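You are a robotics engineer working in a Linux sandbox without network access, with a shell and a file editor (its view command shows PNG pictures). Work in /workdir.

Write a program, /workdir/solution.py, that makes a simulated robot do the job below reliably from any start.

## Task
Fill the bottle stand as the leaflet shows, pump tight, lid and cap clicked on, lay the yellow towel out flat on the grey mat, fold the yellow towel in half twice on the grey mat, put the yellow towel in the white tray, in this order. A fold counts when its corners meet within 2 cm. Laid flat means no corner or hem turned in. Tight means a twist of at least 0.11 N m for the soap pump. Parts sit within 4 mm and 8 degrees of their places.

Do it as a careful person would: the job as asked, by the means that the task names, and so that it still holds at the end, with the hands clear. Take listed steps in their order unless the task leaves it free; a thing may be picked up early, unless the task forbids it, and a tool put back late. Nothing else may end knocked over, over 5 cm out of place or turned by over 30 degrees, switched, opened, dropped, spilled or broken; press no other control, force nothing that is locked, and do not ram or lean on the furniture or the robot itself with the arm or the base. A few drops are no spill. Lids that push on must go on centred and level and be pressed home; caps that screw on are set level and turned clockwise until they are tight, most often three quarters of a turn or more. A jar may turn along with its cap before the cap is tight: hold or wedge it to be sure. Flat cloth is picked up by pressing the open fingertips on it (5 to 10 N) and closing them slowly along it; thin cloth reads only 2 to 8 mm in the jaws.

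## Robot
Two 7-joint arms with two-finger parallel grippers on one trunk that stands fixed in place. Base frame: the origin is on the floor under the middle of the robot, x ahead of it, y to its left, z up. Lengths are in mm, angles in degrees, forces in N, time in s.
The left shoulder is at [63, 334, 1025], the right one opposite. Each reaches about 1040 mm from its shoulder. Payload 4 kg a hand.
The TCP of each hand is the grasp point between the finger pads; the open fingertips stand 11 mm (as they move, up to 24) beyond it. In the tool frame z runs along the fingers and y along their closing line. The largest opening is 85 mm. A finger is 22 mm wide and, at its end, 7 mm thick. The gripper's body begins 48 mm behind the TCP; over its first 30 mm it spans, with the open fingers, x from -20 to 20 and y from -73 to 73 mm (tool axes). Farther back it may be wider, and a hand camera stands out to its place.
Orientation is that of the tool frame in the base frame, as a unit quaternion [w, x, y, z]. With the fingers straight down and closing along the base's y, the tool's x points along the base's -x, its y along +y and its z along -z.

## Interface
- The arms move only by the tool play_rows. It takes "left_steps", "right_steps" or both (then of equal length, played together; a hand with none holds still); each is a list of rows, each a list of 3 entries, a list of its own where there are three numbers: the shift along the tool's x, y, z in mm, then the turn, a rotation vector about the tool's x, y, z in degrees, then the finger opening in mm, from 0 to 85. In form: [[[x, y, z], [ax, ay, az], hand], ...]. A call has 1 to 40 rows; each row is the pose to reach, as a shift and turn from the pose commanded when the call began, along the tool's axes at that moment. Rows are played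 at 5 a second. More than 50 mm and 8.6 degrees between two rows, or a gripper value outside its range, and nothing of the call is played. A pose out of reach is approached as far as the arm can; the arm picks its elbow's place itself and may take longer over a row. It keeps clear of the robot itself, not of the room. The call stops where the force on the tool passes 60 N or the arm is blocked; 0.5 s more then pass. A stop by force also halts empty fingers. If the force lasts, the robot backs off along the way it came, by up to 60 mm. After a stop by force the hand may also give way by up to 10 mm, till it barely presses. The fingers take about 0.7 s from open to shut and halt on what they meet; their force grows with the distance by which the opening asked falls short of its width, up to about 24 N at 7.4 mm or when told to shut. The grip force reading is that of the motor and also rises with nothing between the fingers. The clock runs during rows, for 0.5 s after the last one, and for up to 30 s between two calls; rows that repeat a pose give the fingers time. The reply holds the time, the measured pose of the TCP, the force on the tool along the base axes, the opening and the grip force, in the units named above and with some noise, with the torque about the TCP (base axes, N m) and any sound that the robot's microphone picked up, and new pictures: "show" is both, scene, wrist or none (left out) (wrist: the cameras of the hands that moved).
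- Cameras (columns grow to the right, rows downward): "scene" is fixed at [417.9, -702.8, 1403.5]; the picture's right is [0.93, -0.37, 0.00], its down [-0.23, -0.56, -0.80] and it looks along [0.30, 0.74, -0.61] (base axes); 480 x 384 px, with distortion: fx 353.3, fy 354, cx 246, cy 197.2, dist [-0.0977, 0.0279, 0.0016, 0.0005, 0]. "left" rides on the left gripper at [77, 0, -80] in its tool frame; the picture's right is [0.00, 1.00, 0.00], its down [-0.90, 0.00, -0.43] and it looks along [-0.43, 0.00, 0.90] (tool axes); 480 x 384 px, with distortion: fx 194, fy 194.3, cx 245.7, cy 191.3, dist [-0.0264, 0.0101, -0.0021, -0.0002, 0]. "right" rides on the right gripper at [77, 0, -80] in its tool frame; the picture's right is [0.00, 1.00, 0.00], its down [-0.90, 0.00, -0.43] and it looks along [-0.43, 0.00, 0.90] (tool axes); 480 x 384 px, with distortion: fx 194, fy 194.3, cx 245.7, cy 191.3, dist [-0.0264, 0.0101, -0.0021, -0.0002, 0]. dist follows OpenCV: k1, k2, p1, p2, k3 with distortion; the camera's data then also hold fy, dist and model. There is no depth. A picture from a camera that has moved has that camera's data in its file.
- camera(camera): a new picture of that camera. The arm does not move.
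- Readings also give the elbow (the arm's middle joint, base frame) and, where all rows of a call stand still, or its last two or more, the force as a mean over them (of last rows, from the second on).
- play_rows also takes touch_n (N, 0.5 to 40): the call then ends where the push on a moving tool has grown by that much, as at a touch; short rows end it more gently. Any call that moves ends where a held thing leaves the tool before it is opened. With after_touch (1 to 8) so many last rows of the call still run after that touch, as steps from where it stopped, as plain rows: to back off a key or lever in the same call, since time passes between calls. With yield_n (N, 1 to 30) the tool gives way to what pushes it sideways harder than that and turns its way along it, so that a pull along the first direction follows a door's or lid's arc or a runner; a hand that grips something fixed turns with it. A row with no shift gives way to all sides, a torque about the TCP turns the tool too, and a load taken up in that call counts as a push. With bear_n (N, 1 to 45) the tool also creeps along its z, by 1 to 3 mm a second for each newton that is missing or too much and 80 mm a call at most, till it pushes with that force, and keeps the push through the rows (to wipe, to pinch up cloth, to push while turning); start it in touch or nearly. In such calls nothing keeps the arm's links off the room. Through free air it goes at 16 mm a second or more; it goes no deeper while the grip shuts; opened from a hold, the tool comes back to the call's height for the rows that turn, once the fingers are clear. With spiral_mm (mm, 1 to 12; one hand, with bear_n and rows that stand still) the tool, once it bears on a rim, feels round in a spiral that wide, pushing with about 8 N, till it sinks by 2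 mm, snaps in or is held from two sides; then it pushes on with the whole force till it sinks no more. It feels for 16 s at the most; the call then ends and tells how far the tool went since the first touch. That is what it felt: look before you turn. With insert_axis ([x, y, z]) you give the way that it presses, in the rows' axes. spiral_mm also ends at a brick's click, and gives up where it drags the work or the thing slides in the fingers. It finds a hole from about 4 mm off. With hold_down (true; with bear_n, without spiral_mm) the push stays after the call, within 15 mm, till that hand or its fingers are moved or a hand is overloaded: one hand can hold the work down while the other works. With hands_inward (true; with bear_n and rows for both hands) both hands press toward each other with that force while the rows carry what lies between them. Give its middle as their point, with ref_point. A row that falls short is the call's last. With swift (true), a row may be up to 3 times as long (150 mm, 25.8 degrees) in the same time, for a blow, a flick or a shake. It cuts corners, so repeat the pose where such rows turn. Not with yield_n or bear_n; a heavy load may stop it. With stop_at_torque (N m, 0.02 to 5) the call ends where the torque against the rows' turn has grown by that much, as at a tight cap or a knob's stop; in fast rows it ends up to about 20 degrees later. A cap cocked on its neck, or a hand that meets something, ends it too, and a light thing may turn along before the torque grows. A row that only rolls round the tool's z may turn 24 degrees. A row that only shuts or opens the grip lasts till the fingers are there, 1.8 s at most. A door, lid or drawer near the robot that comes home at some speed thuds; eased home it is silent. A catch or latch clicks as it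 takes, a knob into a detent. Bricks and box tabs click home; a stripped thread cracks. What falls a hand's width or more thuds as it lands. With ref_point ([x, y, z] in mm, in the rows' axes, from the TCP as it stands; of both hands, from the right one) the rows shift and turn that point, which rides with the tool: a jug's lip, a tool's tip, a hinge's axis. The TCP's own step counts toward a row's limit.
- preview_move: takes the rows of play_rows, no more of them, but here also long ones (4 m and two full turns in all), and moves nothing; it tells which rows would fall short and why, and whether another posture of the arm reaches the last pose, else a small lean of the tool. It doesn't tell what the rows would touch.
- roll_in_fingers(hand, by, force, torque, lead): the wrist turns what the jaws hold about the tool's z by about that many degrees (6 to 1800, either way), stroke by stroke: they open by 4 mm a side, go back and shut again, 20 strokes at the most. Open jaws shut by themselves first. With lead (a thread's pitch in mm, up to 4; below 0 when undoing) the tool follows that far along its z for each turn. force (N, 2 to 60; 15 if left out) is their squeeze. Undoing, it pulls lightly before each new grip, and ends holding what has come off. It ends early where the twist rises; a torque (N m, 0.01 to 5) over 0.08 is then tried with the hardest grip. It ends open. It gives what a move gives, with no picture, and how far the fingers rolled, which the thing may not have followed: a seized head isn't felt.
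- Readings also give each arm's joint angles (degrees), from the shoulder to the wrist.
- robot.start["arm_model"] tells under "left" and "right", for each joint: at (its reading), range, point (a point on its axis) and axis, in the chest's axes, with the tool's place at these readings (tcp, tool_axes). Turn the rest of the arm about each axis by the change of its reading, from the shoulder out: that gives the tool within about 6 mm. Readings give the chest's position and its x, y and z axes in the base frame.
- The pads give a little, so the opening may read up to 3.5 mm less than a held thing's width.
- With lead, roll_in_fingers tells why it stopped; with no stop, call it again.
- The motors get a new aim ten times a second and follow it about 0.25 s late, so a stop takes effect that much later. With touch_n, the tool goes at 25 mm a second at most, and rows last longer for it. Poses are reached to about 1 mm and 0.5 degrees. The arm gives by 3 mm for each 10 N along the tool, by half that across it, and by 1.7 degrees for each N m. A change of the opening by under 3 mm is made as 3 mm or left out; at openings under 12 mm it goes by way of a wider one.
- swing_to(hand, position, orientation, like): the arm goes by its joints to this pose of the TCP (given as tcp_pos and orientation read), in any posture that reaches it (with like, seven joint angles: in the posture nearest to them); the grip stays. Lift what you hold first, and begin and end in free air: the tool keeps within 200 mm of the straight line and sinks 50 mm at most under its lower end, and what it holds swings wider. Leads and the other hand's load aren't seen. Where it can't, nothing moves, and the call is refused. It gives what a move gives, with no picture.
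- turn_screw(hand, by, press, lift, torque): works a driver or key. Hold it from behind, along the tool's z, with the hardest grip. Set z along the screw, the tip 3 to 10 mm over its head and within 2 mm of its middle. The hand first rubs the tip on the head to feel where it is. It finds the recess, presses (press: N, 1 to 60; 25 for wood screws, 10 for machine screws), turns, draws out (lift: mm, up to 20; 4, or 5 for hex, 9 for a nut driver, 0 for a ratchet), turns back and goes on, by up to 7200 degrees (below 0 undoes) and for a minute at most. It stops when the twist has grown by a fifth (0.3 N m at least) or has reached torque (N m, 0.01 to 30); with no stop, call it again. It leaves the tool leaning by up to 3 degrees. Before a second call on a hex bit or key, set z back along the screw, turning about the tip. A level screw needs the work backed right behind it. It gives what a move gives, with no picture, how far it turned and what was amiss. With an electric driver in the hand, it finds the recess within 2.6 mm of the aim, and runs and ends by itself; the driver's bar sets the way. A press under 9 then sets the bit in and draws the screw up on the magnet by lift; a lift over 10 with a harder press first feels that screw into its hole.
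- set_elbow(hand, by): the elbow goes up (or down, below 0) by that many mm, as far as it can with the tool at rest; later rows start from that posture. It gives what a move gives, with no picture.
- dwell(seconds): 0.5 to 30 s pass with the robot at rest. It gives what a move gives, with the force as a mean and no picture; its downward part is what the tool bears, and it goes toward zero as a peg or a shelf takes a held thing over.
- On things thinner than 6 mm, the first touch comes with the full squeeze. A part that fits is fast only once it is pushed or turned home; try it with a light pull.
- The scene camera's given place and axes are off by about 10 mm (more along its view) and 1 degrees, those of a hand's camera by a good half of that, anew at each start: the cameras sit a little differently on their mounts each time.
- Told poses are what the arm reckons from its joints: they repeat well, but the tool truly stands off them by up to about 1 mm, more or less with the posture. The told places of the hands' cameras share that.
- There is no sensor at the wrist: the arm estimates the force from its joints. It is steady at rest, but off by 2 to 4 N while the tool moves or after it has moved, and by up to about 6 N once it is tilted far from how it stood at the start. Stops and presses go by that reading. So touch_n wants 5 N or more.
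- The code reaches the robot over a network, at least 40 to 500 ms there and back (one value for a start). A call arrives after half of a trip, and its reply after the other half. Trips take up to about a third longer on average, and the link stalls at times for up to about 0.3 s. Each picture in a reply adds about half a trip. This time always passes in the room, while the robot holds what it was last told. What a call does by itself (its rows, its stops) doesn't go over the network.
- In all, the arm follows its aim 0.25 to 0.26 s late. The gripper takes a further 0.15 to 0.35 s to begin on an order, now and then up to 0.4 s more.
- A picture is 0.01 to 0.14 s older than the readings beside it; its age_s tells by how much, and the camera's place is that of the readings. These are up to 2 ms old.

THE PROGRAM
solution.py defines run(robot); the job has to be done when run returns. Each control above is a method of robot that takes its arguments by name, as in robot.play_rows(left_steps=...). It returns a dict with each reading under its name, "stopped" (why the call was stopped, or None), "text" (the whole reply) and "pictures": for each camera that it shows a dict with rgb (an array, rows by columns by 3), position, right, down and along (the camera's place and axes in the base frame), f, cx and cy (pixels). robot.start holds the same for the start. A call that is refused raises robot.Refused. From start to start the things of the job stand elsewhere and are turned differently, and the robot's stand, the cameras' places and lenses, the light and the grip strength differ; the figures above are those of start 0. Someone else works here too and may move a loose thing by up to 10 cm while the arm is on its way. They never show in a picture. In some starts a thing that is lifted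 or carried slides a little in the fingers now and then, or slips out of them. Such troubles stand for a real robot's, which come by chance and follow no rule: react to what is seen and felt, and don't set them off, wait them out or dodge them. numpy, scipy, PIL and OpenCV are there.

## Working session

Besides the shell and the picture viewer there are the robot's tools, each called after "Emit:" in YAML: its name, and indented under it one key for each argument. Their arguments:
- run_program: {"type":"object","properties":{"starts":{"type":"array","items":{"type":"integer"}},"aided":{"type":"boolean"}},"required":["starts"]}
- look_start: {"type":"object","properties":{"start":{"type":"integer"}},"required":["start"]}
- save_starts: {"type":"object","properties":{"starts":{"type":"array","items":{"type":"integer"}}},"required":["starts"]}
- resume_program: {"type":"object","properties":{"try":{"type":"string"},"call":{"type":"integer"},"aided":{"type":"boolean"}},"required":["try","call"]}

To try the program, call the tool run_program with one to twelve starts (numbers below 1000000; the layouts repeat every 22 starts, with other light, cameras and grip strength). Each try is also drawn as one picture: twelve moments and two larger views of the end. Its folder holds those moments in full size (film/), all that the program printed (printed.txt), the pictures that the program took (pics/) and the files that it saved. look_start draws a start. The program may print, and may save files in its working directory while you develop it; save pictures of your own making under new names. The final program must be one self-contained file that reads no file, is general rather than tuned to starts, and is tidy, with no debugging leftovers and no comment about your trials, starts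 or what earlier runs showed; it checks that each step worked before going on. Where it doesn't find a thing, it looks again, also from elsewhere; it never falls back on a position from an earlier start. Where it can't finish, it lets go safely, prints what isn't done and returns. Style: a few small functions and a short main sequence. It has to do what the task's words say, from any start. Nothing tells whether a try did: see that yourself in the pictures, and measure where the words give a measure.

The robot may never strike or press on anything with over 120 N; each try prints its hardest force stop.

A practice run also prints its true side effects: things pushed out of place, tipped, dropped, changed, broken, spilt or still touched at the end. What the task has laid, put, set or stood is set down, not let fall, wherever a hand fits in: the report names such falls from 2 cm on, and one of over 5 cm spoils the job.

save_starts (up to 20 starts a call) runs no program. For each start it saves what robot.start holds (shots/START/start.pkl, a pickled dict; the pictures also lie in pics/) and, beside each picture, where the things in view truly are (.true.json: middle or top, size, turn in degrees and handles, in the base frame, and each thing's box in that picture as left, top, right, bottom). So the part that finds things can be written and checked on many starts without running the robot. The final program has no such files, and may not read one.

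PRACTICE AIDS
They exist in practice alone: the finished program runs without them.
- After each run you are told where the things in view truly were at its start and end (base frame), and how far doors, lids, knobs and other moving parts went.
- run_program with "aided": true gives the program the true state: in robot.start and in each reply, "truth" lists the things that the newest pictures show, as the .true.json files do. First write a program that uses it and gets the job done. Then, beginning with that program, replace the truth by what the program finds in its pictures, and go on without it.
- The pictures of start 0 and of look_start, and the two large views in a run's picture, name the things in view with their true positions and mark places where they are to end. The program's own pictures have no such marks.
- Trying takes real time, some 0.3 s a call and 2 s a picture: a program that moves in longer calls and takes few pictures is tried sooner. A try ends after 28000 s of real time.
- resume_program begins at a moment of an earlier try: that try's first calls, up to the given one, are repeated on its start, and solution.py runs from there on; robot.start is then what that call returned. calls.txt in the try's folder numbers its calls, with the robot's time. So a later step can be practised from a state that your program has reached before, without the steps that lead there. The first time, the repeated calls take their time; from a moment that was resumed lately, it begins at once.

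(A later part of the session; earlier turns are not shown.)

```bash
cd /workdir; sed -n 1,330p dev/m_towel.py
```

```text
# ---------------------------------------------------------------- the towel

HEM_EDGE, PLAIN_EDGE, SIDE = 292.0, 312.0, 302.0
PIXEL, MAP_REACH = 2.0, 640
YELLOW = colour((255, 300), (0.7, 9), (30, 999))
Corner = namedtuple("Corner", "p inward hem score")
Edge = namedtuple("Edge", "ends inward score")
Pinch = namedtuple("Pinch", "point axes opening sweep thick most")
K = dict(drag_inset=36, stretch=1, d1=34, k1=2, skew1=0, side1=16, apex1=90, end1=16, open1=24, shear=8, step=6, most=30,
         least2=5.5, d2=36, w2=52, thick2=8.5, slant2=40, k2=-9, along2=72, apex2=100, end2=22, open2=28,
         d3=58, w3=72, thick3=16.5, along3=70, drag3=10, least3=9, push=45, wide=0, inset=22, peel=0)


def reddish(rgb):
    return rgb[..., 0] > 135


def crossing(p, way, other, other_way):
    """Where two lines meet."""
    return p + way * np.linalg.lstsq(np.c_[way, -other_way], other - p, rcond=None)[0][0]


class Cloth:
    """The towel's outline as the views show it on a map, and the corners and edges on it."""

    def __init__(self, views, plane, tray):
        self.plane, grid = plane, plane.grid(MAP_REACH, PIXEL)
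        yellow, bright = (np.fmin.reduce([view.votes(grid, test) for view in views]) for test in (YELLOW, reddish))
        self.yellow, unseen = ndimage.binary_opening(yellow > 0), np.isnan(yellow)
        hems = (bright > 0) & (ndimage.distance_transform_edt(~self.yellow) < 8.5) & (abs(tray.local(grid)[..., :2]).max(-1) > 128)
        cloth = cv2.morphologyEx((self.yellow | hems).astype(np.uint8), cv2.MORPH_CLOSE, cv2.getStructuringElement(cv2.MORPH_ELLIPSE, (11, 11)))
        ring = max(cv2.findContours(cloth, cv2.RETR_EXTERNAL, cv2.CHAIN_APPROX_NONE)[0], key=cv2.contourArea, default=None)
        self.area = 0.0 if ring is None else cv2.contourArea(ring) * PIXEL ** 2
        self.whole, self.corners = False, []
        if self.area > 3000:
            columns, rows = ring[:, 0].T
            self.whole = ndimage.binary_dilation(unseen, iterations=2)[rows, columns].mean() < 0.02
            points = grid[np.r_[rows, rows[0]], np.r_[columns, columns[0]]]
            run = np.r_[0, np.cumsum(norm(np.diff(points, axis=0)))]
            self.ring = np.stack([np.interp(np.arange(0, run[-1], PIXEL), run, c) for c in points.T], -1)
            self.middle = grid[cv2.drawContours(np.zeros_like(cloth), [ring], 0, 1, -1) > 0].mean(0)
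            self.corners = sorted(self.find_corners(), key=lambda corner: -corner.score)

    def cells(self, points):
        return tuple(np.clip((self.plane.local(points)[..., :2] + MAP_REACH) / PIXEL, 0, len(self.yellow) - 1).round().astype(int).T)

    def find_corners(self):
        """Bends of the outline; the towel's own corners are square and sharp, with the white hem along one arm."""
        ring = self.ring
        back, ahead = (unit(np.roll(ring, shift, 0) - ring) for shift in (15, -15))
        bend = np.where(np.cross(ahead, back)[:, 2] > 0, (back * ahead).sum(1), -1)
        for k in np.nonzero((bend > -0.7) & (bend == ndimage.maximum_filter1d(bend, 25, mode="wrap")))[0]:
            arms = [ring[(k + side * np.arange(4, 26)) % len(ring)] for side in (1, -1)]
            ways = [unit(arm[11:].mean(0) - arm[:11].mean(0)) for arm in arms]
            p = crossing(arms[0].mean(0), ways[0], arms[1].mean(0), ways[1])
            white = [1 - min(self.yellow[self.cells(arm[6:] + depth * side * cross(UP, way))].mean() for depth in (5, 9, 12))
                     for arm, way, side in zip(arms, ways, (1, -1))]
            score = 1 - abs(angle_between(*ways) - 90) / 45 - norm(p - ring[k]) / 30 - 0.5 * (1 - abs(white[0] - white[1]))
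            yield Corner(p if norm(p - ring[k]) < 12 else ring[k], unit(back[k] + ahead[k]), ways[np.argmax(white)], score)

    def edges(self):
        """Straight stretches of the outline; the towel's own edges run along its stripes or square to them."""
        ring, smooth = self.ring, ndimage.gaussian_filter(self.yellow.astype(np.float32), 1.5)
        slope = (ndimage.sobel(smooth, 0) + 1j * ndimage.sobel(smooth, 1)) * np.exp(1j * np.radians(heading(self.plane.R[:, 0])))
        bends = [norm(ring[:, :2] - p).argmin() for p in cv2.approxPolyDP(ring[:, None, :2].astype(np.float32), 5, True)[:, 0]]
        edges = []
        for first, last in product(bends, repeat=2):
            piece = np.roll(ring, -first, 0)[:(last - first) % len(ring) + 1]
            inward = cross(UP, level(piece[-1] - piece[0]))
            if 175 < norm(piece[-1] - piece[0]) < 340 and abs((piece - piece[0]) @ inward).max() < 17:
                stripes = slope[self.cells(piece[8:-8] + np.arange(9, 26, 2)[:, None, None] * inward)] * np.exp(-1j * np.radians(heading(inward)))
                square = (abs(stripes) ** 2 * np.cos(4 * np.angle(stripes))).sum() / ((abs(stripes) ** 2).sum() + 10)
                corners = [next((corner for corner in self.corners if norm(corner.p - p) < 18), Corner(p, 0, 0, 0)) for p in piece[[0, -1]]]
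                ends = np.array([corner.p for corner in corners])
                edges.append(Edge(ends, inward, min(1, norm(ends[1] - ends[0]) / SIDE) + 0.6 * (square - 1) + 0.3 * sum(max(0, c.score) for c in corners)))
        return [edge for edge in edges if edge.score > 0.35 and not any(other.score > edge.score and other.inward @ edge.inward > 0.9 for other in edges)]

    def length(self, first, second):
        """The length that the towel's edge has between two of its corners."""
        way = unit(second.p - first.p)
        return HEM_EDGE if abs(first.hem @ way) + abs(second.hem @ way) > 1 else PLAIN_EDGE

    def bounds(self, quad):
        """The four corners of the outline, whose sides should run about as those of the given ones do."""
        quad, lines = quad + self.middle - quad.mean(0), []
        for k in range(4):
            side = frame((quad[k - 1] + quad[k]) / 2, heading(quad[k] - quad[k - 1]))
            along, across, _ = side.local(self.ring).T
            near = (abs(along) < 0.4 * norm(quad[k] - quad[k - 1])) & (abs(across) < 50)
            slope, offset = np.polyfit(along[near], across[near], 1) if near.sum() > 10 else (0, 0)
            lines.append((side.at(0, offset), side.R @ (1, slope, 0)))
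        return np.array([crossing(*lines[k], *lines[(k + 1) % 4]) for k in range(4)])

    def sides(self):
        """The four corners in turn and what each side lacks of its length, if the towel shows four and nearly all its area."""
        corners = sorted(self.corners[:4], key=lambda corner: heading(corner.p - self.middle))
        if len(corners) < 4 or min(corner.score for corner in corners) < 0.2 or self.area < 0.95 * HEM_EDGE * PLAIN_EDGE:
            return None, None
        short = [self.length(corners[k - 1], corners[k]) - norm(corners[k].p - corners[k - 1].p) for k in range(4)]
        log('FLAT', np.array(short), norm(corners[0].p - corners[2].p) - norm(corners[1].p - corners[3].p), self.area / HEM_EDGE / PLAIN_EDGE)
        return np.array([corner.p for corner in corners]), np.array(short)


def tips_at(point, R, opening=0):
    """The place of the TCP that has the fingertips astride a point, their lowest edge at its height."""
    return point - tip_length(opening) * R[:, 2] + 9 * np.clip(8 * R[2, 0], -1, 1) * R[:, 0] + abs(R[2, 1]) * opening / 2 * UP


def slant_for(opening, thick, most):
    """The slant that has the outer finger on the mat while the inner one is on cloth so thick."""
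    return min(most, np.degrees(np.arcsin(thick / (opening + 7))))


def pinch_at(hand, point, azimuth, opening=44, sweep=0 * UP, thick=0, most=0):
    """A pinch with the camera toward the azimuth that leans that way as little as the arm's reach allows."""
    for tilt in sorted(range(-40, 57, 4), key=abs):
        R = lean(heading(sweep), slant_for(opening, thick, most)) @ aim(azimuth, tilt)
        if min(hand.ease(tips_at(point + rise * UP, R), R, 38) for rise in (0, 30)) > 0.2:
            break
    return Pinch(point, R, opening, sweep, thick, most)


def pinch_across(hand, point, inward, side, opening=44, thick=0, most=0):
    """A pinch in which the inner finger pins the cloth at the point while the outer one sweeps its edge up against it."""
    return pinch_at(hand, point - opening / 2 * inward, heading(inward) + side, opening, opening / 2 * inward, thick, most)


def held_way(hand, steps):
    """Poses of the tool that take pinched cloth through points, each with about the given axes."""
    return [(tips_at(point, R), R) for point, R in ((point, hand.within_reach(point + 30 * UP, axes)) for point, axes in steps)]


def arc(start, end, apex):
    """Points on the way of an edge that is folded over."""
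    return [start + (end - start) * share + rise * apex * UP
            for share, rise in ((0.1, 0.5), (0.35, 1), (0.6, 1), (0.88, 0.5), (1, 0))]


def halved(quad):
    """The corners that bound a cloth once its first two are laid on the other two; those come first."""
    a, b, c, d = quad
    return np.array([d, c, (b + c) / 2, (a + d) / 2])


def descent(end, way, length, drag):
    """Points on the way of hanging cloth that is laid down backward and drawn taut."""
    return [end + (length * ahead + drag * rest) * way + (length * rise + 7) * UP for ahead, rest, rise in (
        (1, 1, 1.07), (0.7, 0.8, 0.87), (0.4, 0.55, 0.66), (0.16, 0.35, 0.38), (0.03, 0.25, 0.14), (0, 0, 0.03), (0, 0, 0))]


def hung_way(hand, pinch, down, twist):
    """Poses of the tool that lift pinched cloth clear, turn it and lay it down along a descent."""
    start, azimuth = pinch.point + pinch.sweep, heading(pinch.axes[:, 0])
    steps = [(start + (down[0] - start) * (share, share, share ** 0.6), share) for share in (0.15, 0.4, 0.7, 1)] + [(p, 1) for p in down]
    return held_way(hand, [(p, aim(azimuth + share * twist)) for p, share in steps])


class Laundry:
    """The towel and its tray. A plan is {hand: (pinch, way)}."""

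    def __init__(self, rig, mat, things):
        self.rig, self.mat, self.top = rig, mat, mat.p[2]
        self.side = np.sign(mat.local(things[0].p)[1])
        self.spot = frame(mat.p + 18 * level(rig.other(rig.nearest(mat.p)).shoulder - mat.p), heading(mat.R[:, 0]))
        self.where = mat.at(150, -260 * self.side)
        self.tray = Thing("white tray", [(block((-115, 115), (-115, 115), (21, 25)), WHITE)], sides=4)
        self.walls = Body([Solid(block((111, 115), (-115, 115), (0, 25)) @ turn(a * UP)) for a in range(0, 360, 90)])
        self.obstacles = [*things, self.walls, leaflet(mat.at(200, 205 * self.side), mat.R)]
        for hand in rig.hands:
            outward = np.sign(hand.shoulder[1]) * max(35, np.sign(hand.shoulder[1]) * hand.bearing(mat.p) + 25)
            hand.rest = hand.shoulder + 400 * toward(outward) + 10 * UP, aim(outward, 10)
        self.find_tray()

    def stow(self, *hands):
        for hand in hands:
            if norm(hand.p - hand.rest[0]) > 20:
                self.rig.fly(hand, *hand.rest, 85, self.top + 190)

    def views(self, target, above=330):
        hand = self.rig.nearest(target)
        self.stow(self.rig.other(hand))
        return [look(hand, target, hand.bearing(target) + side, 70, above, self.top + HEADROOM) for side in (-30, 30)]

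    def see(self, height=3, above=330):
        """The towel, from where it was last, else from other places."""
        places = [self.mat.at(0, 0), self.mat.at(100, -330 * self.side), self.mat.at(-100, -350 * self.side), self.mat.at(200, 0)]
        for place in places + places:
            self.cloth = Cloth(self.views(self.where, above), frame(self.mat.p + height * UP, heading(self.mat.R[:, 0])), self.tray)
            self.where, above = at_height(self.cloth.middle, self.top) if self.cloth.area > 3000 else place, 360
            if self.cloth.whole:
                self.note(self.cloth)
                return self.cloth
        raise Trouble("the towel is not to be seen")

    def close_corner(self, hand, corner, height=3):
        """A corner of the outline as a close view shows it."""
        view = look(hand, corner, hand.bearing(corner), 15, 210, self.top + 105)
        cloth = Cloth([view], frame(self.mat.p + height * UP, heading(self.mat.R[:, 0])), self.tray)
        if cloth.area < 3000 or norm(cloth.ring - corner).min() > 30:
            raise Trouble("the towel has moved")
        nearest = min((found.p for found in cloth.corners if norm(found.p - corner) < 20), key=lambda p: norm(p - corner), default=corner)
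        self.mark(corner, nearest)
        return nearest

    # Handling

    def rate(self, plan, apart=True):
        """How well the arms can follow a plan: 1 is with ease, under 0 not at all."""
        poses = {hand: [(tips_at(at_height(pinch.point, self.top + 3), pinch.axes, pinch.opening), pinch.axes), *way] for hand, (pinch, way) in plan.items()}
        scores = [4 * hand.ease(p, R, 25) for hand in plan for p, R in poses[hand]]
        if min(scores) > 0:
            for hand, (pinch, _) in plan.items():
                points = np.concatenate([hand_points(p, R, 10 if k else pinch.opening) for k, (p, R) in enumerate(poses[hand])])
                scores += [(body.gap(points) - 4) / 20 for body in self.obstacles]
            for pair in zip(*(poses.get(hand, repeat(hand.rest)) for hand in self.rig.hands)) if apart else []:
                scores.append((cdist(*(hand.spine(*pose) for hand, pose in zip(self.rig.hands, pair))).min() - 120) / 60)
                scores += [(cdist(*(hand_points(*pose, 44) for pose in pair)).min() - 30) / 60] if norm(pair[0][0] - pair[1][0]) < 400 else []
        tilt = max(angle_between(R[:, 2], -UP) for hand in plan for _, R in (poses[hand][0], poses[hand][-1]))
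        return min(scores) if min(scores) <= 0 else min(0.4, *scores) * (1 - tilt / 100)

    def slide_fingers(self, hand, pinch, start, end):
        """Rows that shut or open the fingers from one width to another about the inner one, the outer one keeping down on the mat."""
        inner = np.sign(pinch.sweep @ pinch.axes[:, 1])

        def tip(R, width):
            return inner * width / 2 * R[:, 1] + bool(pinch.thick) * tip_length(width) * R[:, 2]

        steps = int(abs(end - start) / K['step'] + 1) if pinch.thick else 4 if inner else 1
        widths = np.linspace(start, end, steps + 1)[1:] if pinch.thick or not inner else start * np.array([0.78, 0.56, 0.34, 0])
        slants = [slant_for(width, pinch.thick, pinch.most) - np.degrees(np.arcsin(inner * hand.R[2, 1])) for width in widths]
        axes = [lean(heading(inner * hand.R[:, 1]), np.clip(slant, -8 * k, 8 * k)) @ hand.R for k, slant in enumerate(slants, 1)]
        rows = [(hand.p + tip(hand.R, start) - tip(R, width), R, width * (width > max(12, pinch.thick))) for R, width in zip(axes, widths)]
        return rows + rows[-1:] * (3 if inner else 1)

    def pinch(self, plan, force=8, height=3):
        """Presses the open fingers on the cloth, shuts them and lifts a little; tells what each hand holds."""
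        rig = self.rig
        self.stow(*(hand for hand in rig.hands if hand not in plan or len(plan) > 1 and norm(hand.p - plan[rig.other(hand)][0].point) < 350))
        for hand, ((point, R, opening, *_), _) in plan.items():
            rig.fly(hand, tips_at(point + 45 * UP, R, opening), R, opening, self.top + 170)
        rig.follow({hand: [(tips_at(point + height * UP, R, opening), R, None)] for hand, ((point, R, opening, *_), _) in plan.items()}, step=15)
        for hand, (pinch, _) in plan.items():
            rows = [(hand.p, hand.R, pinch.opening)] * int(3 + height / 5) + self.slide_fingers(hand, pinch, pinch.opening, pinch.thick)
            rig.play({hand: rows}, bear_n=force, insert_axis=(-UP @ hand.R).tolist())
            log('SHUT', (hand.p + tip_length(hand.read("width")) * hand.R[:, 2])[2] - self.top, np.degrees(np.arcsin(hand.R[2, 1])), hand.read("width"))
        rig.play({hand: [(hand.p + lift * UP, hand.R, 0) for lift in (8, 16, 16)] for hand in plan})
        log('PINCH', {hand.name: float(hand.read("width")) for hand in plan}); self.phase('pinched')
        return np.array([hand.read("width") for hand in plan])

    def carry(self, ways):
        self.rig.follow({hand: [(p, R, 0) for p, R in way] for hand, way in ways.items()}, step=28)
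        log('HELD', {hand.name: (float(hand.read("width")), hand.read("ft_force").tolist()) for hand in ways})
        if min(hand.read("width") for hand in ways) < 1.5:
            raise Trouble("the towel has slipped out of the fingers")

    def release(self, plan, opening, away=0 * UP):
        """Opens the fingers, low over the table, and draws them off the cloth; raised hands first go back."""
        if min(hand.p[2] for hand in plan) > self.top + 70:
            self.rig.play(self.rig.tracks({hand: [(*way[0], None), (at_height(way[0][0], self.top + 60), None, None)] for hand, (_, way) in plan.items()}, 28.0, 7.0))
        self.phase('carried')
        self.rig.play({hand: [(hand.p + abs(hand.R[2, 1]) * opening / 2 * UP, hand.R, opening)] * 5 for hand in plan})
        self.phase('opened')
        self.withdraw(plan, away)

    def withdraw(self, hands, away=0 * UP):
        self.rig.play(self.rig.tracks({hand: [(p, hand.within_reach(p, hand.R), None) for p in (
            hand.p + 15 * away + 2 * UP, hand.p + 35 * away + 7 * UP, hand.p + 45 * away + 35 * UP, hand.p + 45 * away + 70 * UP)]
            for hand in hands}, 40.0, 7.0))

    # Laying out

    def lay_plan(self, edge, way, hands):
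        """Lifts the towel by both ends of an edge and lays it down so that it reaches out that way from the hands."""
        start, twist = frame(edge.ends.mean(0), heading(edge.inward)), wrap(heading(way) - heading(edge.inward))
        down = descent(self.spot.p - SIDE / 2 * way, way, SIDE - 30, 30)
        steps = [(start.p + (down[0] - start.p) * (0.25, 0.25, 0.4), 0.2), (start.p + (down[0] - start.p) * (0.6, 0.6, 0.8), 0.6),
                 *((p, 1) for p in down)]

        @lru_cache(None)
        def part(number, side):
            hand, aside, across = hands[number], start.local(edge.ends[number])[1], abs(side) == 90
            held, azimuth = np.array([K['d1'] if across else 26, aside - np.sign(aside) * (16 if across else 26), 0]), heading(edge.inward) + side
            pinch = pinch_across(hand, start.place(held), edge.inward, side) if across else pinch_at(hand, start.place(held), azimuth)
            plan = {hand: (pinch, held_way(hand, [(p + turn(share * twist * UP) @ start.R @ held, aim(azimuth + share * twist)) for p, share in steps]))}
            return plan if self.rate(plan, False) > 0.03 else None

        for sides in sorted(product((90, -90, 45, -45, 135, -135, 0, 180), repeat=2), key=lambda sides: abs(np.abs(sides) - 90).sum() + 0.1 * (sides[1] - sides[0])):
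            if part(0, sides[0]) and part(1, sides[1]) and self.rate({**part(0, sides[0]), **part(1, sides[1])}) > 0.03:
                return {**part(0, sides[0]), **part(1, sides[1])}
        return None

    def drag_plan(self, corner, hand, aside, deeper, peel):
        """Draws the towel by a corner across the mat, lifting it clear first where it lies in the way."""
        end, way = self.spot.at(-122, 122 * self.side), self.spot.R @ unit([1, -self.side, 0])
        point, twist = corner.p + (K['drag_inset'] + deeper) * corner.inward, wrap(heading(way) - heading(corner.inward))
        pinch = pinch_across(hand, point + 14 * corner.inward, corner.inward, aside, 56) if peel else pinch_at(hand, point, hand.bearing(point) + aside, 48)
        if (point - end) @ way < 250 or abs(twist) > 80:
            return {hand: (pinch, hung_way(hand, pinch, descent(end, way, 390, 0), 0))}
        steps = [(point + 30 * UP, 0), (point + (end - point) * 0.4 + 105 * UP, 7), (end + 8 * way + 45 * UP, 11), (end - 8 * way + 25 * UP, 11), (end + 9 * UP, 11)]
        return {hand: (pinch, held_way(hand, [(p, aim(heading(pinch.axes[:, 0]) + turned)) for p, turned in steps]))}

    def choices(self, cloth, peel):
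        """Ways to open the towel out: their worth, the places that they take hold of, and how to plan them."""
        on_mat = abs(self.mat.local(cloth.middle)[:2]).max() < 230
        for edge, azimuth in product(cloth.edges() if on_mat else [], range(0, 360, 90)):
            way = self.spot.R @ toward(azimuth)
            twist, first = angle_between(way, edge.inward), cross(UP, unit(way + edge.inward))
            hands = sorted(self.rig.hands, key=lambda hand: -hand.shoulder @ first)
            if twist < 105:
                yield 1 + edge.score - twist / 600 + 0.1 * way @ self.spot.R[:, 0], edge.ends, partial(self.lay_plan, edge, way, hands)
        for corner, hand, aside, deeper in product(cloth.corners, self.rig.hands, (0, 45, -45, 90, -90), (0, 12, 24, 36)):
            toward_mat = 0 if on_mat else 0.4 * corner.inward @ self.spot.R @ unit([1, -self.side, 0])
            worth = corner.score + toward_mat - abs(aside) / 600 - deeper / 150 - norm(corner.p - hand.shoulder) / 4000
            yield worth, [corner.p], partial(self.drag_plan, corner, hand, aside, deeper, False)
            if peel and abs(aside) == 90 and not deeper:
                yield worth + 0.4, [corner.p], partial(self.drag_plan, corner, hand, aside, deeper, True)

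    def lay(self, plan):
        """Lifts the pinched edge, draws it taut, lets it stop swinging and lays the towel down."""
        self.carry({hand: way[:3] for hand, (_, way) in plan.items()})
        first, second = plan
        apart, slack = level(first.p - second.p), np.clip(PLAIN_EDGE - 30 - norm(first.p - second.p), 0, 50) * K['stretch']
        stop = self.rig.play(self.rig.tracks({first: [(first.p + slack / 2 * apart, None, 0)] + [(None, None, 0)] * 4,
                                              second: [(second.p - slack / 2 * apart, None, 0)] + [(None, None, 0)] * 4}, 3.0, 7.0), touch_n=5)
        log('STRETCH', slack, bool(stop), [(hand.p - way[2][0]).round().tolist() for hand, (_, way) in plan.items()], [hand.read("ft_force").tolist() for hand in plan])
        self.carry({hand: [(p + ((hand.p - way[2][0]) @ apart) * apart, R) for p, R in way[3:]] for hand, (_, way) in plan.items()})

    def flatten(self, liked=()):
```

```bash
cd /workdir; sed -n 331,800p dev/m_towel.py
```

```text
        """Lays the towel out on the mat till all of it is seen to lie flat there; gives its corners."""
        spurned, area, stuck = [], 0, bool(len(liked))
        for attempt in range(24):
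            cloth = self.see()
            quad, short = cloth.sides()
            if quad is not None:
                skew = norm(quad[0] - quad[2]) - norm(quad[1] - quad[3])
                if short.max() < 15 + attempt / 2 and abs(skew) < 45 and abs(self.mat.local(quad)[:, :2]).max() < 193 + attempt:
                    return quad
                liked = quad[[short.argmax() - 1, short.argmax()]] if short.max() > 15 and area > 0.94 * cloth.area else ()
            if area and cloth.area < area + 3000:
                spurned, stuck = spurned[-4:] + ends, stuck or cloth.area < 70000
            elif area:
                spurned = []

            def rank(choice):
                return sum(worth * (norm(p - q) < 45) for p in choice[1] for worth, places in ((0.3, spurned), (-0.5, liked)) for q in places) - choice[0]

            for worth, places, make in sorted(self.choices(cloth, stuck and cloth.area < 70000), key=rank):
                plan = make()
                if plan and self.rate(plan) > 0.03:
                    break
            else:
                raise Trouble("no corner of the towel is within reach")
            log('PLAN', 'lay' if len(plan) > 1 else 'drag', worth, self.rate(plan), [p[:2].round().tolist() for p in places],
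                [(h.name, round(heading(pinch.axes[:, 0])), bool(pinch.sweep.any()), way[-1][0].round().tolist()) for h, (pinch, way) in plan.items()])
            area, liked, ends = 0, (), [at_height(way[-1][0], self.top) for _, way in plan.values()]
            try:
                if self.pinch(plan).min() < 2:
                    raise Trouble("the fingers missed the towel")
                self.where = self.spot.p
                self.lay(plan) if len(plan) > 1 else self.carry({hand: way for hand, (_, way) in plan.items()})
                area = cloth.area
            except Trouble as trouble:
                log('TROUBLE', trouble)
                spurned = spurned[-8:] + [*places, *places]
            self.release(plan, 44)
        raise Trouble("the towel does not lie flat")

    # Folding

    def fold_plans(self, hand, start, end, depth, spring, apex, opening=44, thick=0, first=0, slant=0):
        """Ways for a hand to pinch across the edge at the start and to lay that edge down at the end, the fingers turning with it."""
        way = level(end - start)
        for side in 90, -90:
            pinch = pinch_across(hand, start + depth * way, way, side, opening, thick, first)
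            axes = [lean(heading(way), first - share * (first + slant)) @ aim(heading(way) + side, np.degrees(np.arcsin(pinch.axes[2, 0]))) for share in (0, 0.25, 0.6, 0.9, 1)]
            yield pinch, held_way(hand, zip(arc(start + depth * way, end - spring * way, apex), axes))

    def first_fold(self, quad, shear=0 * UP):
        """The best plan that lays the first two corners on the other two, and its worth."""
        a, b, c, d = quad
        inset, way = K['side1'] * level(b - a), level(c + d - a - b)
        plans = [dict(zip(self.rig.hands, pair)) for pair in product(*(
            list(self.fold_plans(hand, start + side * inset, end + side * inset + shear + K['end1'] * UP, K['d1'],
                                 K['d1'] - K['k1'] + K['skew1'] * side * np.sign(shear @ inset), K['apex1']))
            for hand, start, end, side in zip(self.rig.hands, (a, b), (d, c), (1, -1))))]
        return max(((self.rate(plan) * (1.2 + 0.2 * way @ self.spot.R[:, 0]), plan) for plan in plans), key=itemgetter(0))

    def second_fold(self, half):
        """The best plan that lays the first corner of the halved towel on the second, and its worth, the way to the tray counted."""
        a, b, c, d = half
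        inset, onward = K['along2'] * level(c + d - a - b), self.best_lift(halved(half[[0, 3, 2, 1]]), self.tray)[0]
        plans = [(first + slant / 2, {hand: part}) for hand, first, slant in product(self.rig.hands, (30, 21, 13), (K['slant2'], K['slant2'] / 2, 0)) for part in self.fold_plans(
            hand, a + inset, b + inset + K['end2'] * UP, K['d2'], K['d2'] - K['k2'] - slant / 8, K['apex2'], K['w2'], K['thick2'], first, slant)]
        return max(((self.rate(plan) * (slant / 50) ** 2 + onward / 2, plan) for slant, plan in plans), key=itemgetter(0))

    def fold(self, plan, least, opening, height=3):
        pinch = next(iter(plan.values()))[0]
        log('PLAN fold', self.rate(plan), heading(pinch.sweep), [(h.name, round(heading(p.axes[:, 0])), round(angle_between(p.axes[:, 2], -UP)), p.most, round(angle_between(w[-1][1][:, 2], -UP))) for h, (p, w) in plan.items()])
        if self.rate(plan) < -0.1:
            raise Trouble("the towel does not lie within reach")
        try:
            if self.pinch(plan, 8, height).min() < least:
                raise Trouble("the fingers missed a layer of the towel")
            self.carry({hand: way for hand, (_, way) in plan.items()})
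        finally:
            self.release(plan, opening, level(pinch.sweep) * (norm(next(iter(plan)).p - pinch.point) > 100))

    def fold_once(self, quad):
        """Folds the flat towel with both hands; gives the corners that should now bound it, the next to be moved first."""
        quad = max((np.roll(quad[::step], k, 0) for k, step in product(range(4), (1, -1))), key=lambda turned: self.first_fold(turned)[0])
        for k in 3, 2, 0, 1:
            quad[k] = self.close_corner(self.rig.hands[k in (1, 2)], quad[k])
        half = max((halved(quad), halved(quad)[[1, 0, 3, 2]]), key=lambda turned: self.second_fold(turned)[0])
        self.fold(self.first_fold(quad, K['shear'] * level(half[1] - half[0]))[1], 2, K['open1'])
        self.where = half.mean(0)
        return half

    def fold_twice(self, half):
        """Folds the halved towel with one hand; gives the corners that should now bound it, the towel's own first."""
        hand, = self.second_fold(half)[1]
        self.stow(self.rig.other(hand))
        half = np.array([self.close_corner(hand, p, 8) for p in half[1::-1]][::-1] + [*half[2:]])
        self.fold(self.second_fold(half)[1], K['least2'], K['open2'], 6)
        quarter = halved(half[[0, 3, 2, 1]])
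        self.where = quarter.mean(0)
        return quarter

    def unfold(self, quarter):
        """Takes the upper layers by their free edge and lays the towel out halved; gives where its own corners should be."""
        inward, plans = level(quarter[3] - quarter[0]), []
        for hand, side, azimuth in product(self.rig.hands, (90, -90), range(0, 360, 90)):
            way, pinch = self.spot.R @ toward(azimuth), pinch_across(hand, quarter[:2].mean(0) + 42 * inward, inward, side, 50)
            twist = wrap(heading(way) - heading(inward))
            plan, own = {hand: (pinch, hung_way(hand, pinch, descent(self.spot.p - 115 * way, way, 265, 20), twist))}, turn(twist * UP) @ level(quarter[0] - quarter[1])
            plans.append((self.rate(plan) - 0.1 * own @ self.spot.R[:, 0] - abs(twist) / 3000, plan, [self.spot.p + 75 * own + end * way for end in (-145, 145)]))
        worth, plan, corners = max(plans, key=itemgetter(0))
        log('PLAN unfold', worth, self.rate(plan), [h.name for h in plan], [c[:2].round().tolist() for c in corners])
        try:
            if self.pinch(plan, 6, 16).min() < 2:
                raise Trouble("the fingers missed the towel")
            self.carry({hand: way for hand, (_, way) in plan.items()})
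        finally:
            self.release(plan, 44)
        self.where = self.spot.p
        return corners

    def lifts(self, quarter, tray):
        """Plans that take the folded towel by the edge where its ends meet and lay it in the tray, each with its twist."""
        inward, length = level(quarter[3] + quarter[2] - quarter[1] - quarter[0]), SIDE / 2 - K['d3']
        point = quarter[0] + K['d3'] * inward + K['along3'] * level(quarter[1] - quarter[0])
        for hand, side, azimuth, most in product(self.rig.hands, (90, -90), range(0, 360, 90), (30, 20)):
            pinch, twist = pinch_across(hand, point, inward, side, K['w3'], K['thick3'], most), wrap(heading(tray.R[:, 0]) + azimuth - heading(inward))
            end = at_height(tray.p, self.top + 7) + turn(twist * UP) @ (point - 7 * inward - quarter.mean(0))
            down = descent(end, turn(twist * UP) @ inward, length, K['drag3'])
            lifted, over = (at_height(p, self.top + length + 75) for p in (point + 0.6 * length * inward, down[0]))
            steps = [(point + 10 * inward + 55 * UP, 0), *((lifted + (over - lifted) * s, s) for s in (0, 0.25, 0.5, 0.75, 1, 1, 1)), *((p, 1) for p in down)]
            axes = lean(heading(inward), most) @ aim(heading(inward) + side)
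            yield twist, {hand: (pinch, held_way(hand, [(p, turn(share * twist * UP) @ axes) for p, share in steps]))}

    def best_lift(self, quarter, tray):
        return max(((self.rate(plan) * (next(iter(plan.values()))[0].most / 30) ** 2 * (1 - abs(twist) / 400), plan, twist) for twist, plan in self.lifts(quarter, tray)), key=itemgetter(0))

    def find_tray(self):
        for target in (self.mat.at(-80, -350 * self.side), self.mat.at(80, -420 * self.side), self.mat.at(-80, -520 * self.side)):
            views = self.views(target)
            if find(self.tray, views, frame(target, 0).grid(400, 6.0), [(R, self.top - MAT_THICKNESS) for R, _ in self.tray.rests(0)], [],
                    [10, 10, 0.01, 0.01, 0.01, 5], (10, 4, 2)) > 0.3:
                self.walls.p, self.walls.R = self.tray.p, self.tray.R
                return self.tray
        raise Trouble("the white tray is not to be seen")

    def put_away(self, quarter, tray):
        """Lays the folded towel in the tray; gives the corners that should now bound it."""
        worth, plan, twist = self.best_lift(quarter, tray)
        (hand, (pinch, way)), = plan.items()
        log('PLAN tray', worth, self.rate(plan), hand.name, round(heading(pinch.axes[:, 0])), round(angle_between(pinch.axes[:, 2], -UP)), pinch.most, round(twist), way[-1][0].round().tolist())
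        if self.rate(plan) < -0.1:
            raise Trouble("the towel does not lie within reach")
        try:
            if self.pinch(plan, 8, 10).min() < K['least3']:
                raise Trouble("the fingers missed a layer of the towel")
            self.carry({hand: way})
        except Trouble:
            self.release(plan, pinch.opening)
            raise
        self.phase('carried')
        self.rig.play({hand: self.slide_fingers(hand, pinch, pinch.thick, K['d3'] + 12)})
        self.withdraw(plan)
        self.where = at_height(tray.p, self.top)
        return self.where + (quarter - quarter.mean(0)) @ turn(twist * UP).T

    def nudge(self, quarter, way, along):
        """Pushes the layers' edges flush, that way, beside the towel's own corners."""
        edge, opening = frame(quarter[0] + (K['inset'] + K['wide'] / 2) * along, heading(way)), K['wide']
        depth, aside, _ = edge.local(self.cloth.ring).T
        start = at_height(edge.at(depth[abs(aside) < opening / 2 + 14].min() - 18, 0), self.top + 1.5)
        plans = []
        for hand, side in product(self.rig.hands, (0, 180) if opening else (0, 90, 180, -90)):
            pinch = pinch_at(hand, start, heading(way) + side, opening)
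            plans.append({hand: (pinch, [(tips_at(start + run * way, hand.within_reach(start + run * way + 30 * UP, pinch.axes), opening),
                                         hand.within_reach(start + run * way + 30 * UP, pinch.axes)) for run in (0, K['push'] + 7)])})
        (hand, (pinch, poses)), = max(plans, key=lambda plan: self.rate(plan) + 0.02 * sum(norm(h.p - start) < 400 for h in plan)).items()
        self.stow(self.rig.other(hand))
        (p, R), (q, S) = poses
        self.rig.fly(hand, p + 45 * UP, R, opening, min(hand.p[2], self.top + 170))
        if self.rig.feel(hand, p) > 4:
            log('NUDGE blocked')
        else:
            self.rig.follow({hand: [(q, S, None)] * 4 + [(q - 12 * way, S, None)]}, step=8)
        log('NUDGE', hand.name, round(heading(R[:, 0]) - heading(way)), round(angle_between(R[:, 2], -UP)), hand.read('ft_force'))
        self.rig.go(hand, hand.p + 50 * UP)

    def note(self, cloth):
        pass

    def phase(self, tag):
        pass

    def mark(self, far, near):
        pass
```

```bash
cd /workdir; cat dev/xt.py dev/x18.py dev/devlog.py; cat tools/build.sh; cat tools/fa.py
```

```text
def run(robot):
    robot = Spy(robot); rig = robot.rig = Rig(robot)
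    try: job(robot, rig)
    except TimeoutError: log('TIME')
    except Exception: log(traceback.format_exc())

def begin(robot, rig):
    for h in rig.hands: rig.swing(h, *h.rest)
    mat, views = find_mat(rig), []
    for hand in reversed(rig.hands):
        if norm(hand.shoulder - mat.p) < 900:
            views += calibrate(hand, mat); rig.fly(hand, *hand.rest, 85, mat.p[2] + 190)
            log('MAT', mat.p, heading(mat.R[:, 0]), hand.mount.round(2).tolist(), hand.gain.round(2).tolist())
    return mat, Bench(rig, mat, views)

def bottles(robot, rig, B, parts=None):
    B.survey()
    for part in parts or (B.jar, B.gargle, B.soap): B.bring(part)
    try: B.tighten()
    except Trouble as e: log('TROUBLE', e); B.let_go()
    for part in () if parts else (B.lid, B.cap):
        B.click(part); B.inspect(part)

def tc(robot): return np.array(robot.T['yellow towel']['own_corners'])

def towel_trials(robot, rig, W, choose, until):
    P = {}
    def note(cloth):
        c = tc(robot); log('SEEN', robot.n, robot.T['yellow towel']['lies_open'], f'{cloth.area / 292 / 312:.2f}', c[:, :2].astype(int).tolist(),
                           [(round(float(k.score), 2), int(norm(c[:, :2] - k.p[:2]).min())) for k in cloth.corners[:5]])
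    def phase(tag):
        if K.get('phase') == 'fold' and K.get('second'):
            robot.camera(camera=min(rig.hands, key=lambda h: h.p[2]).name); P[tag] = tc(robot); log('PHASE', tag, robot.n)
    def mark(far, near):
        c = tc(robot); q = c[norm(c - far).argmin()]; m = np.array(robot.T['yellow towel']['centre'])
        s = np.sign(W.mat.local(q) - W.mat.local(m))[:2]
        log('MARK', robot.n, int(far[2] - 744), (((far - q) @ W.mat.R)[:2] * s).round().astype(int).tolist(), (((near - q) @ W.mat.R)[:2] * s).round().astype(int).tolist(), s.astype(int).tolist())
    def check():
        if rig.reply['time_s'] > until: raise TimeoutError
    W.phase = phase; W.mark = mark; W.note = lambda cloth: (note(cloth), K.get('phase') == 'flat' and check())
    rnd = np.random.RandomState(START); trial = move = 0
    spread = lambda c: int(norm(c[:, None, :2] - c[None, :, :2]).max())
    def local(origin, x, y):
        F = frame(at_height(origin, 744), heading(x)); s = np.sign(F.R[:, 1] @ y)
        return lambda p: (F.local(np.asarray(p)) * (1, s, 1)).round().astype(int)
    stack = lambda c, q: local(c[0], q[0] + q[1] - q[2] - q[3], q[0] - q[1])
    def dump(tag, L, order, states, **more):
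        log(tag, json.dumps(dict(n=robot.n, t=rig.reply['time_s'], **more, **{k: L(c[order]).tolist() for k, c in states.items()})))
    liked, folded = (), None
    def corner_views(q, oblique):
        hand = rig.nearest(q[0]); W.stow(rig.other(hand)); n = []
        look(hand, q[0], hand.bearing(q[0]), 10, 170, W.top + 70 + 35 * (not oblique)); n.append(robot.n)
        if oblique:
            with suppress(Trouble): look(hand, q[0], heading(q[2] - q[0]), 165, 125, W.top + 42); n.append(robot.n)
        return n
    while True:
        trial += 1
        pick = choose(rnd, trial); K.update(pick); log('TRIAL', trial, rig.reply['time_s'], pick)
        try:
            K['phase'] = 'flat'
            for again in range(3 if folded is not None else 0):
                with suppress(Trouble): liked = W.unfold(folded)
                cloth = W.see(8)
                if cloth.area > 0.33 * 292 * 312 or not len(liked) == 0: break
            folded = None
            K['phase'] = 'flat'; quad = W.flatten(liked); liked = (); c0 = tc(robot); K['phase'] = 'fold'; P.clear()
            want = W.fold_once(quad)
            half = W.see(8).bounds(want); c1 = tc(robot)
            L = local(want[:2].mean(0), want[0] + want[1] - want[2] - want[3], want[1] - want[0])
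            l0 = L(c0); fix = sorted(np.argsort(l0[:, 0])[2:], key=lambda k: l0[k, 1]); mov = sorted(np.argsort(l0[:, 0])[:2], key=lambda k: l0[k, 1])
            dump('F1', L, fix + mov, dict(before=c0, **P, after=c1), v=pick['v1'], seen=L(half)[:, :2].tolist(), want=L(want)[:, :2].tolist(), ids=[int(k) for k in mov])
            liked = half[:2]
            if norm(c1[mov] - c1[fix]).max() > 45: continue
            for again in range(3):
                P.clear()
                K['second'] = 1
                try: want = W.fold_twice(half); break
                except Trouble as e:
                    log('TROUBLE', e); half = W.see(8).bounds(half); c1 = tc(robot)
            else: continue
            K['second'] = 0; quarter = W.see(14, 280).bounds(want); c2 = tc(robot)
            L = local(want[0], want[0] + want[1] - want[2] - want[3], want[0] - want[1])
            k = int(L(c1[fix[1]])[0] > L(c1[fix[0]])[0]); order = [fix[k], mov[k], mov[1 - k], fix[1 - k]]
            dump('F2', L, order, dict(before=c1, **P, after=c2), v=pick['v2'], spread=spread(c2), seen=L(quarter)[:, :2].tolist(), want=L(want)[:, :2].tolist(),
                 quad=quarter.round().tolist(), order_=[int(k) for k in order], top=robot.T['yellow towel']['top_z'], pics=[])
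            liked, folded, there = (), quarter, False
            def square():
                nonlocal quarter, c2
                name, kn = next_nudge(move); K.update(kn)
                for axis in 'xy':
                    to_spine, to_crease = level(quarter[3] + quarter[2] - quarter[0] - quarter[1]), level(quarter[1] + quarter[2] - quarter[0] - quarter[3])
                    before = stack(c2[order], quarter)(c2[order]); s0 = spread(c2); L0 = stack(c2[order], quarter)
                    if axis == 'y': K['push'] = 32
                    W.nudge(quarter, *((to_spine, to_crease) if axis == 'x' else (to_crease, to_spine)))
                    quarter = W.see(14, 280).bounds(quarter); c2 = tc(robot)
                    dump('F3', L0, order, dict(after=c2), v='n' + axis + name, ok=True, spread=[s0, spread(c2)], before=before.tolist(), off=(L0(c2[order])[0] - before[0])[:2].tolist(), there=there,
                         top=robot.T['yellow towel']['top_z'], size=norm(quarter - np.roll(quarter, 1, 0)).round().tolist(), quad=quarter.round().tolist(), order_=[int(k) for k in order])
            if spread(c2) < 60: square()
            K['second'] = 1
            for _ in range(K['moves']):
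                if spread(c2) > 48: break
                check(); name, lift = next_lift(rnd, move); K.update(lift); move += 1; P.clear()
                goal = frame(W.mat.at(-20, -20 * W.side), heading(W.mat.R[:, 0])) if there else W.tray
                L0 = stack(c2[order], quarter); before = L0(c2[order]); ok = True
                try: want = W.put_away(quarter, goal); there = not there
                except Trouble as e: log('TROUBLE', e); want = quarter; ok = False
                folded = quarter = W.see(14, 280).bounds(want); s0, c2 = spread(c2), tc(robot)
                dump('F3', stack(c2[order], quarter), order, dict(after=c2, **{k: c for k, c in P.items() if k != 'pinched'}), v=name, ok=ok, spread=[s0, spread(c2)], before=before.tolist(),
                     pinched=L0(P['pinched'][order]).tolist() if 'pinched' in P else None, off=goal.local(np.array(robot.T['yellow towel']['centre']))[:2].round().tolist(), there=there,
                     top=robot.T['yellow towel']['top_z'], size=norm(quarter - np.roll(quarter, 1, 0)).round().tolist(), quad=quarter.round().tolist(), order_=[int(k) for k in order],
                     pics=[])
                if norm(quarter - np.roll(quarter, 1, 0)).max() > 200: break
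            if K.get('once'): return
        except Trouble as e:
            log('TROUBLE', e)
            if 'flat' in str(e) or 'seen' in str(e) or 'corner' in str(e): break

V2 = dict(A=dict(d2=36, w2=50, slant2=40, k2=-9), B=dict(d2=42, w2=56, slant2=40, k2=-9), C=dict(d2=38, w2=52, slant2=15, k2=-9))
LIFTS = dict(P=dict(d3=58, w3=72, along3=70, thick3=16.5), Q=dict(d3=46, w3=60, along3=55, thick3=16.5), R=dict(d3=60, w3=74, along3=45, thick3=19))
TOWELS = (3, 10, 13, 18, 21, 5, 8, 16, 25, 32, 35, 54)
def choose(r, trial):
    k = TOWELS.index(START) + trial; b = 'ABC'[k % 3]
    return {**V2[b], 'v1': 'A', 'v2': b, 'moves': 3, 'once': 1}
def next_lift(r, move):
    name = 'PQR'[(TOWELS.index(START) // 3 + move) % 3]
    return name, LIFTS[name]
def next_nudge(move):
    return 'A', dict(wide=0, inset=22, push=38)

def job(robot, rig):
    mat, B = begin(robot, rig)
    towel_trials(robot, rig, Laundry(rig, mat, [B.stand]), choose, 340)


# ---- development aids
import os, time, pickle, json, re, traceback
START = int(re.search(r'start(\d+)', os.getcwd()).group(1)) if re.search(r'start(\d+)', os.getcwd()) else -1
_LOG = open('log.txt', 'a') if START >= 0 else None
np.set_printoptions(precision=1, suppress=True, linewidth=200)
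def log(*a):
    print(*[round(float(x), 2) if isinstance(x, (float, np.floating)) else x for x in a], file=_LOG, flush=True)
class Spy:
    def __init__(s, robot):
        s._r = robot; s.start = robot.start; s.Refused = robot.Refused; s.n = 0; s.t0 = time.time(); s.last = robot.start; s.truth = robot.start.get('truth'); s.T = {}; s.rig = None
        s.note(s.truth)
    def note(s, truth):
        for t in truth or []: s.T.setdefault(t['name'], {}).update(t)
    def __getattr__(s, name):
        def call(**kw):
            try:
                r = getattr(s._r, name)(**kw)
            except s.Refused as e:
                log('REFUSED', name, e); raise
            s.n += 1
            if 'time_s' in r: s.last = r
            if r.get('truth') is not None: s.truth = r['truth']; s.note(s.truth)
            hs = [h for h in ('left', 'right') if h + '_steps' in kw or kw.get('hand') == h]
            o = {k: (v if not isinstance(v, list) else np.round(v, 2).tolist()) for k, v in kw.items() if not k.endswith('_steps')}
            msg = f"#{s.n} t={r.get('time_s')} rt={time.time()-s.t0:.0f} {name} {o}"
            if 'time_s' in r:
                for h in hs:
                    msg += f" | {h[0]} n={len(kw.get(h+'_steps',[]))} p={r[h+'_tcp_pos']} w={r[h+'_width']} gf={r[h+'_grip_force']} F={r[h+'_ft_force']} Tz={r[h+'_torque'][2]} q={np.round(r[h+'_joint angles']).astype(int).tolist()}"
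            extra = [l for l in r['text'].split('\n') if not re.match(r'(left_|right_|chest|time_s|taken|left joints allow|right joints allow)', l)]
            log(msg, *(['>>', *extra] if extra else []))
            for cam, pic in r['pictures'].items():
                os.makedirs('v', exist_ok=True)
                h = getattr(s.rig, cam, None)
                pickle.dump({'cam': cam, 'pic': pic, 'state': {k: v for k, v in s.last.items() if k not in ('pictures', 'arm_model', 'truth')}, 'truth': r.get('truth'),
                             'mount': h and h.mount, 'gain': h and h.gain}, open(f'v/{s.n:03d}_{cam}.pkl', 'wb'))
            return r
        return call
    def thing(s, name, key='centre'):
        return next((t for t in s.truth if t['name'] == name and key in t), None)
def report(robot, bench, tag, things=None):
    for t in things or bench.things:
        k = robot.T.get(t.name)
        if k is None or t.p is None: log('TRUTH', tag, t.name, 'missing', t.p, k); continue
        q = t.local(t.points()); c = t.place((q.min(0) + q.max(0)) / 2)
        log('TRUTH', tag, t.name, 'err', c - k['centre'], 'yaw', wrap(heading(t.R[:, 0]) - k['yaw'] - 90), 'true', k['centre'], k['yaw'], k['tilt'])
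cd /workdir; x=$1; cat dev/m_geometry.py dev/m_motion.py dev/m_view.py dev/m_things.py dev/m_stand.py $(ls dev/m_towel.py dev/m_main.py 2>/dev/null) dev/devlog.py dev/xt.py dev/$x.py > solution.py; python3 -m py_compile solution.py && wc -l solution.py
import sys,json,glob,numpy as np
run=sys.argv[1]; tags=sys.argv[2].split(',')
f=lambda c:str(np.asarray(c).round().astype(int).tolist()).replace(' ','')
R={}
for p in glob.glob(f'/workdir/runs/{run}_start*/log.txt'):
    st=p.split('start')[1].split('/')[0]; w=held=''
    for l in open(p):
        if l.startswith('PINCH'): w='/'.join(x.split(': ')[1] for x in l.strip()[7:-1].split(', '))
        if l[:3] in ('F1 ','F2 ','F3 '): R.setdefault(l[:2],[]).append((json.loads(l[3:]),st,w))
for tag in tags:
    for d,st,w in sorted(R.get(tag,[]),key=lambda r:(r[0]['v'] if len(sys.argv)<4 else 0,r[1],r[0]['n'])):
        b,a=np.array(d['before']),np.array(d['after']); h=f"{d['v']} {st}:{d['n']} w{w}"
        if tag=='F1': print(h,'len',f([b[1,1]-b[0,1],b[3,1]-b[2,1],b[0,0]-b[2,0],b[1,0]-b[3,0]]),'res',f(a[2:]-a[:2]),'fix',f((a-b)[:2,:2]))
        if tag=='F2': print(h,'S',d['spread'],'pre',f([b[1]-b[0],b[2]-b[3]])[:],'res',f(a[1:]-a[0]),'base',f((a-b)[0,:2]),'seen',f(d['seen']))
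        if tag=='F3': print(h,'' if d['ok'] else 'MISS',d['spread'],f((b[1:]-b[0])[:,:2]),'d',f(((a[1:]-a[0])-(b[1:]-b[0]))[:,:2]),'z',f(a[:,2]),'off',f(d['off']),'top',int(d['top']-744),f(d['size']))
```

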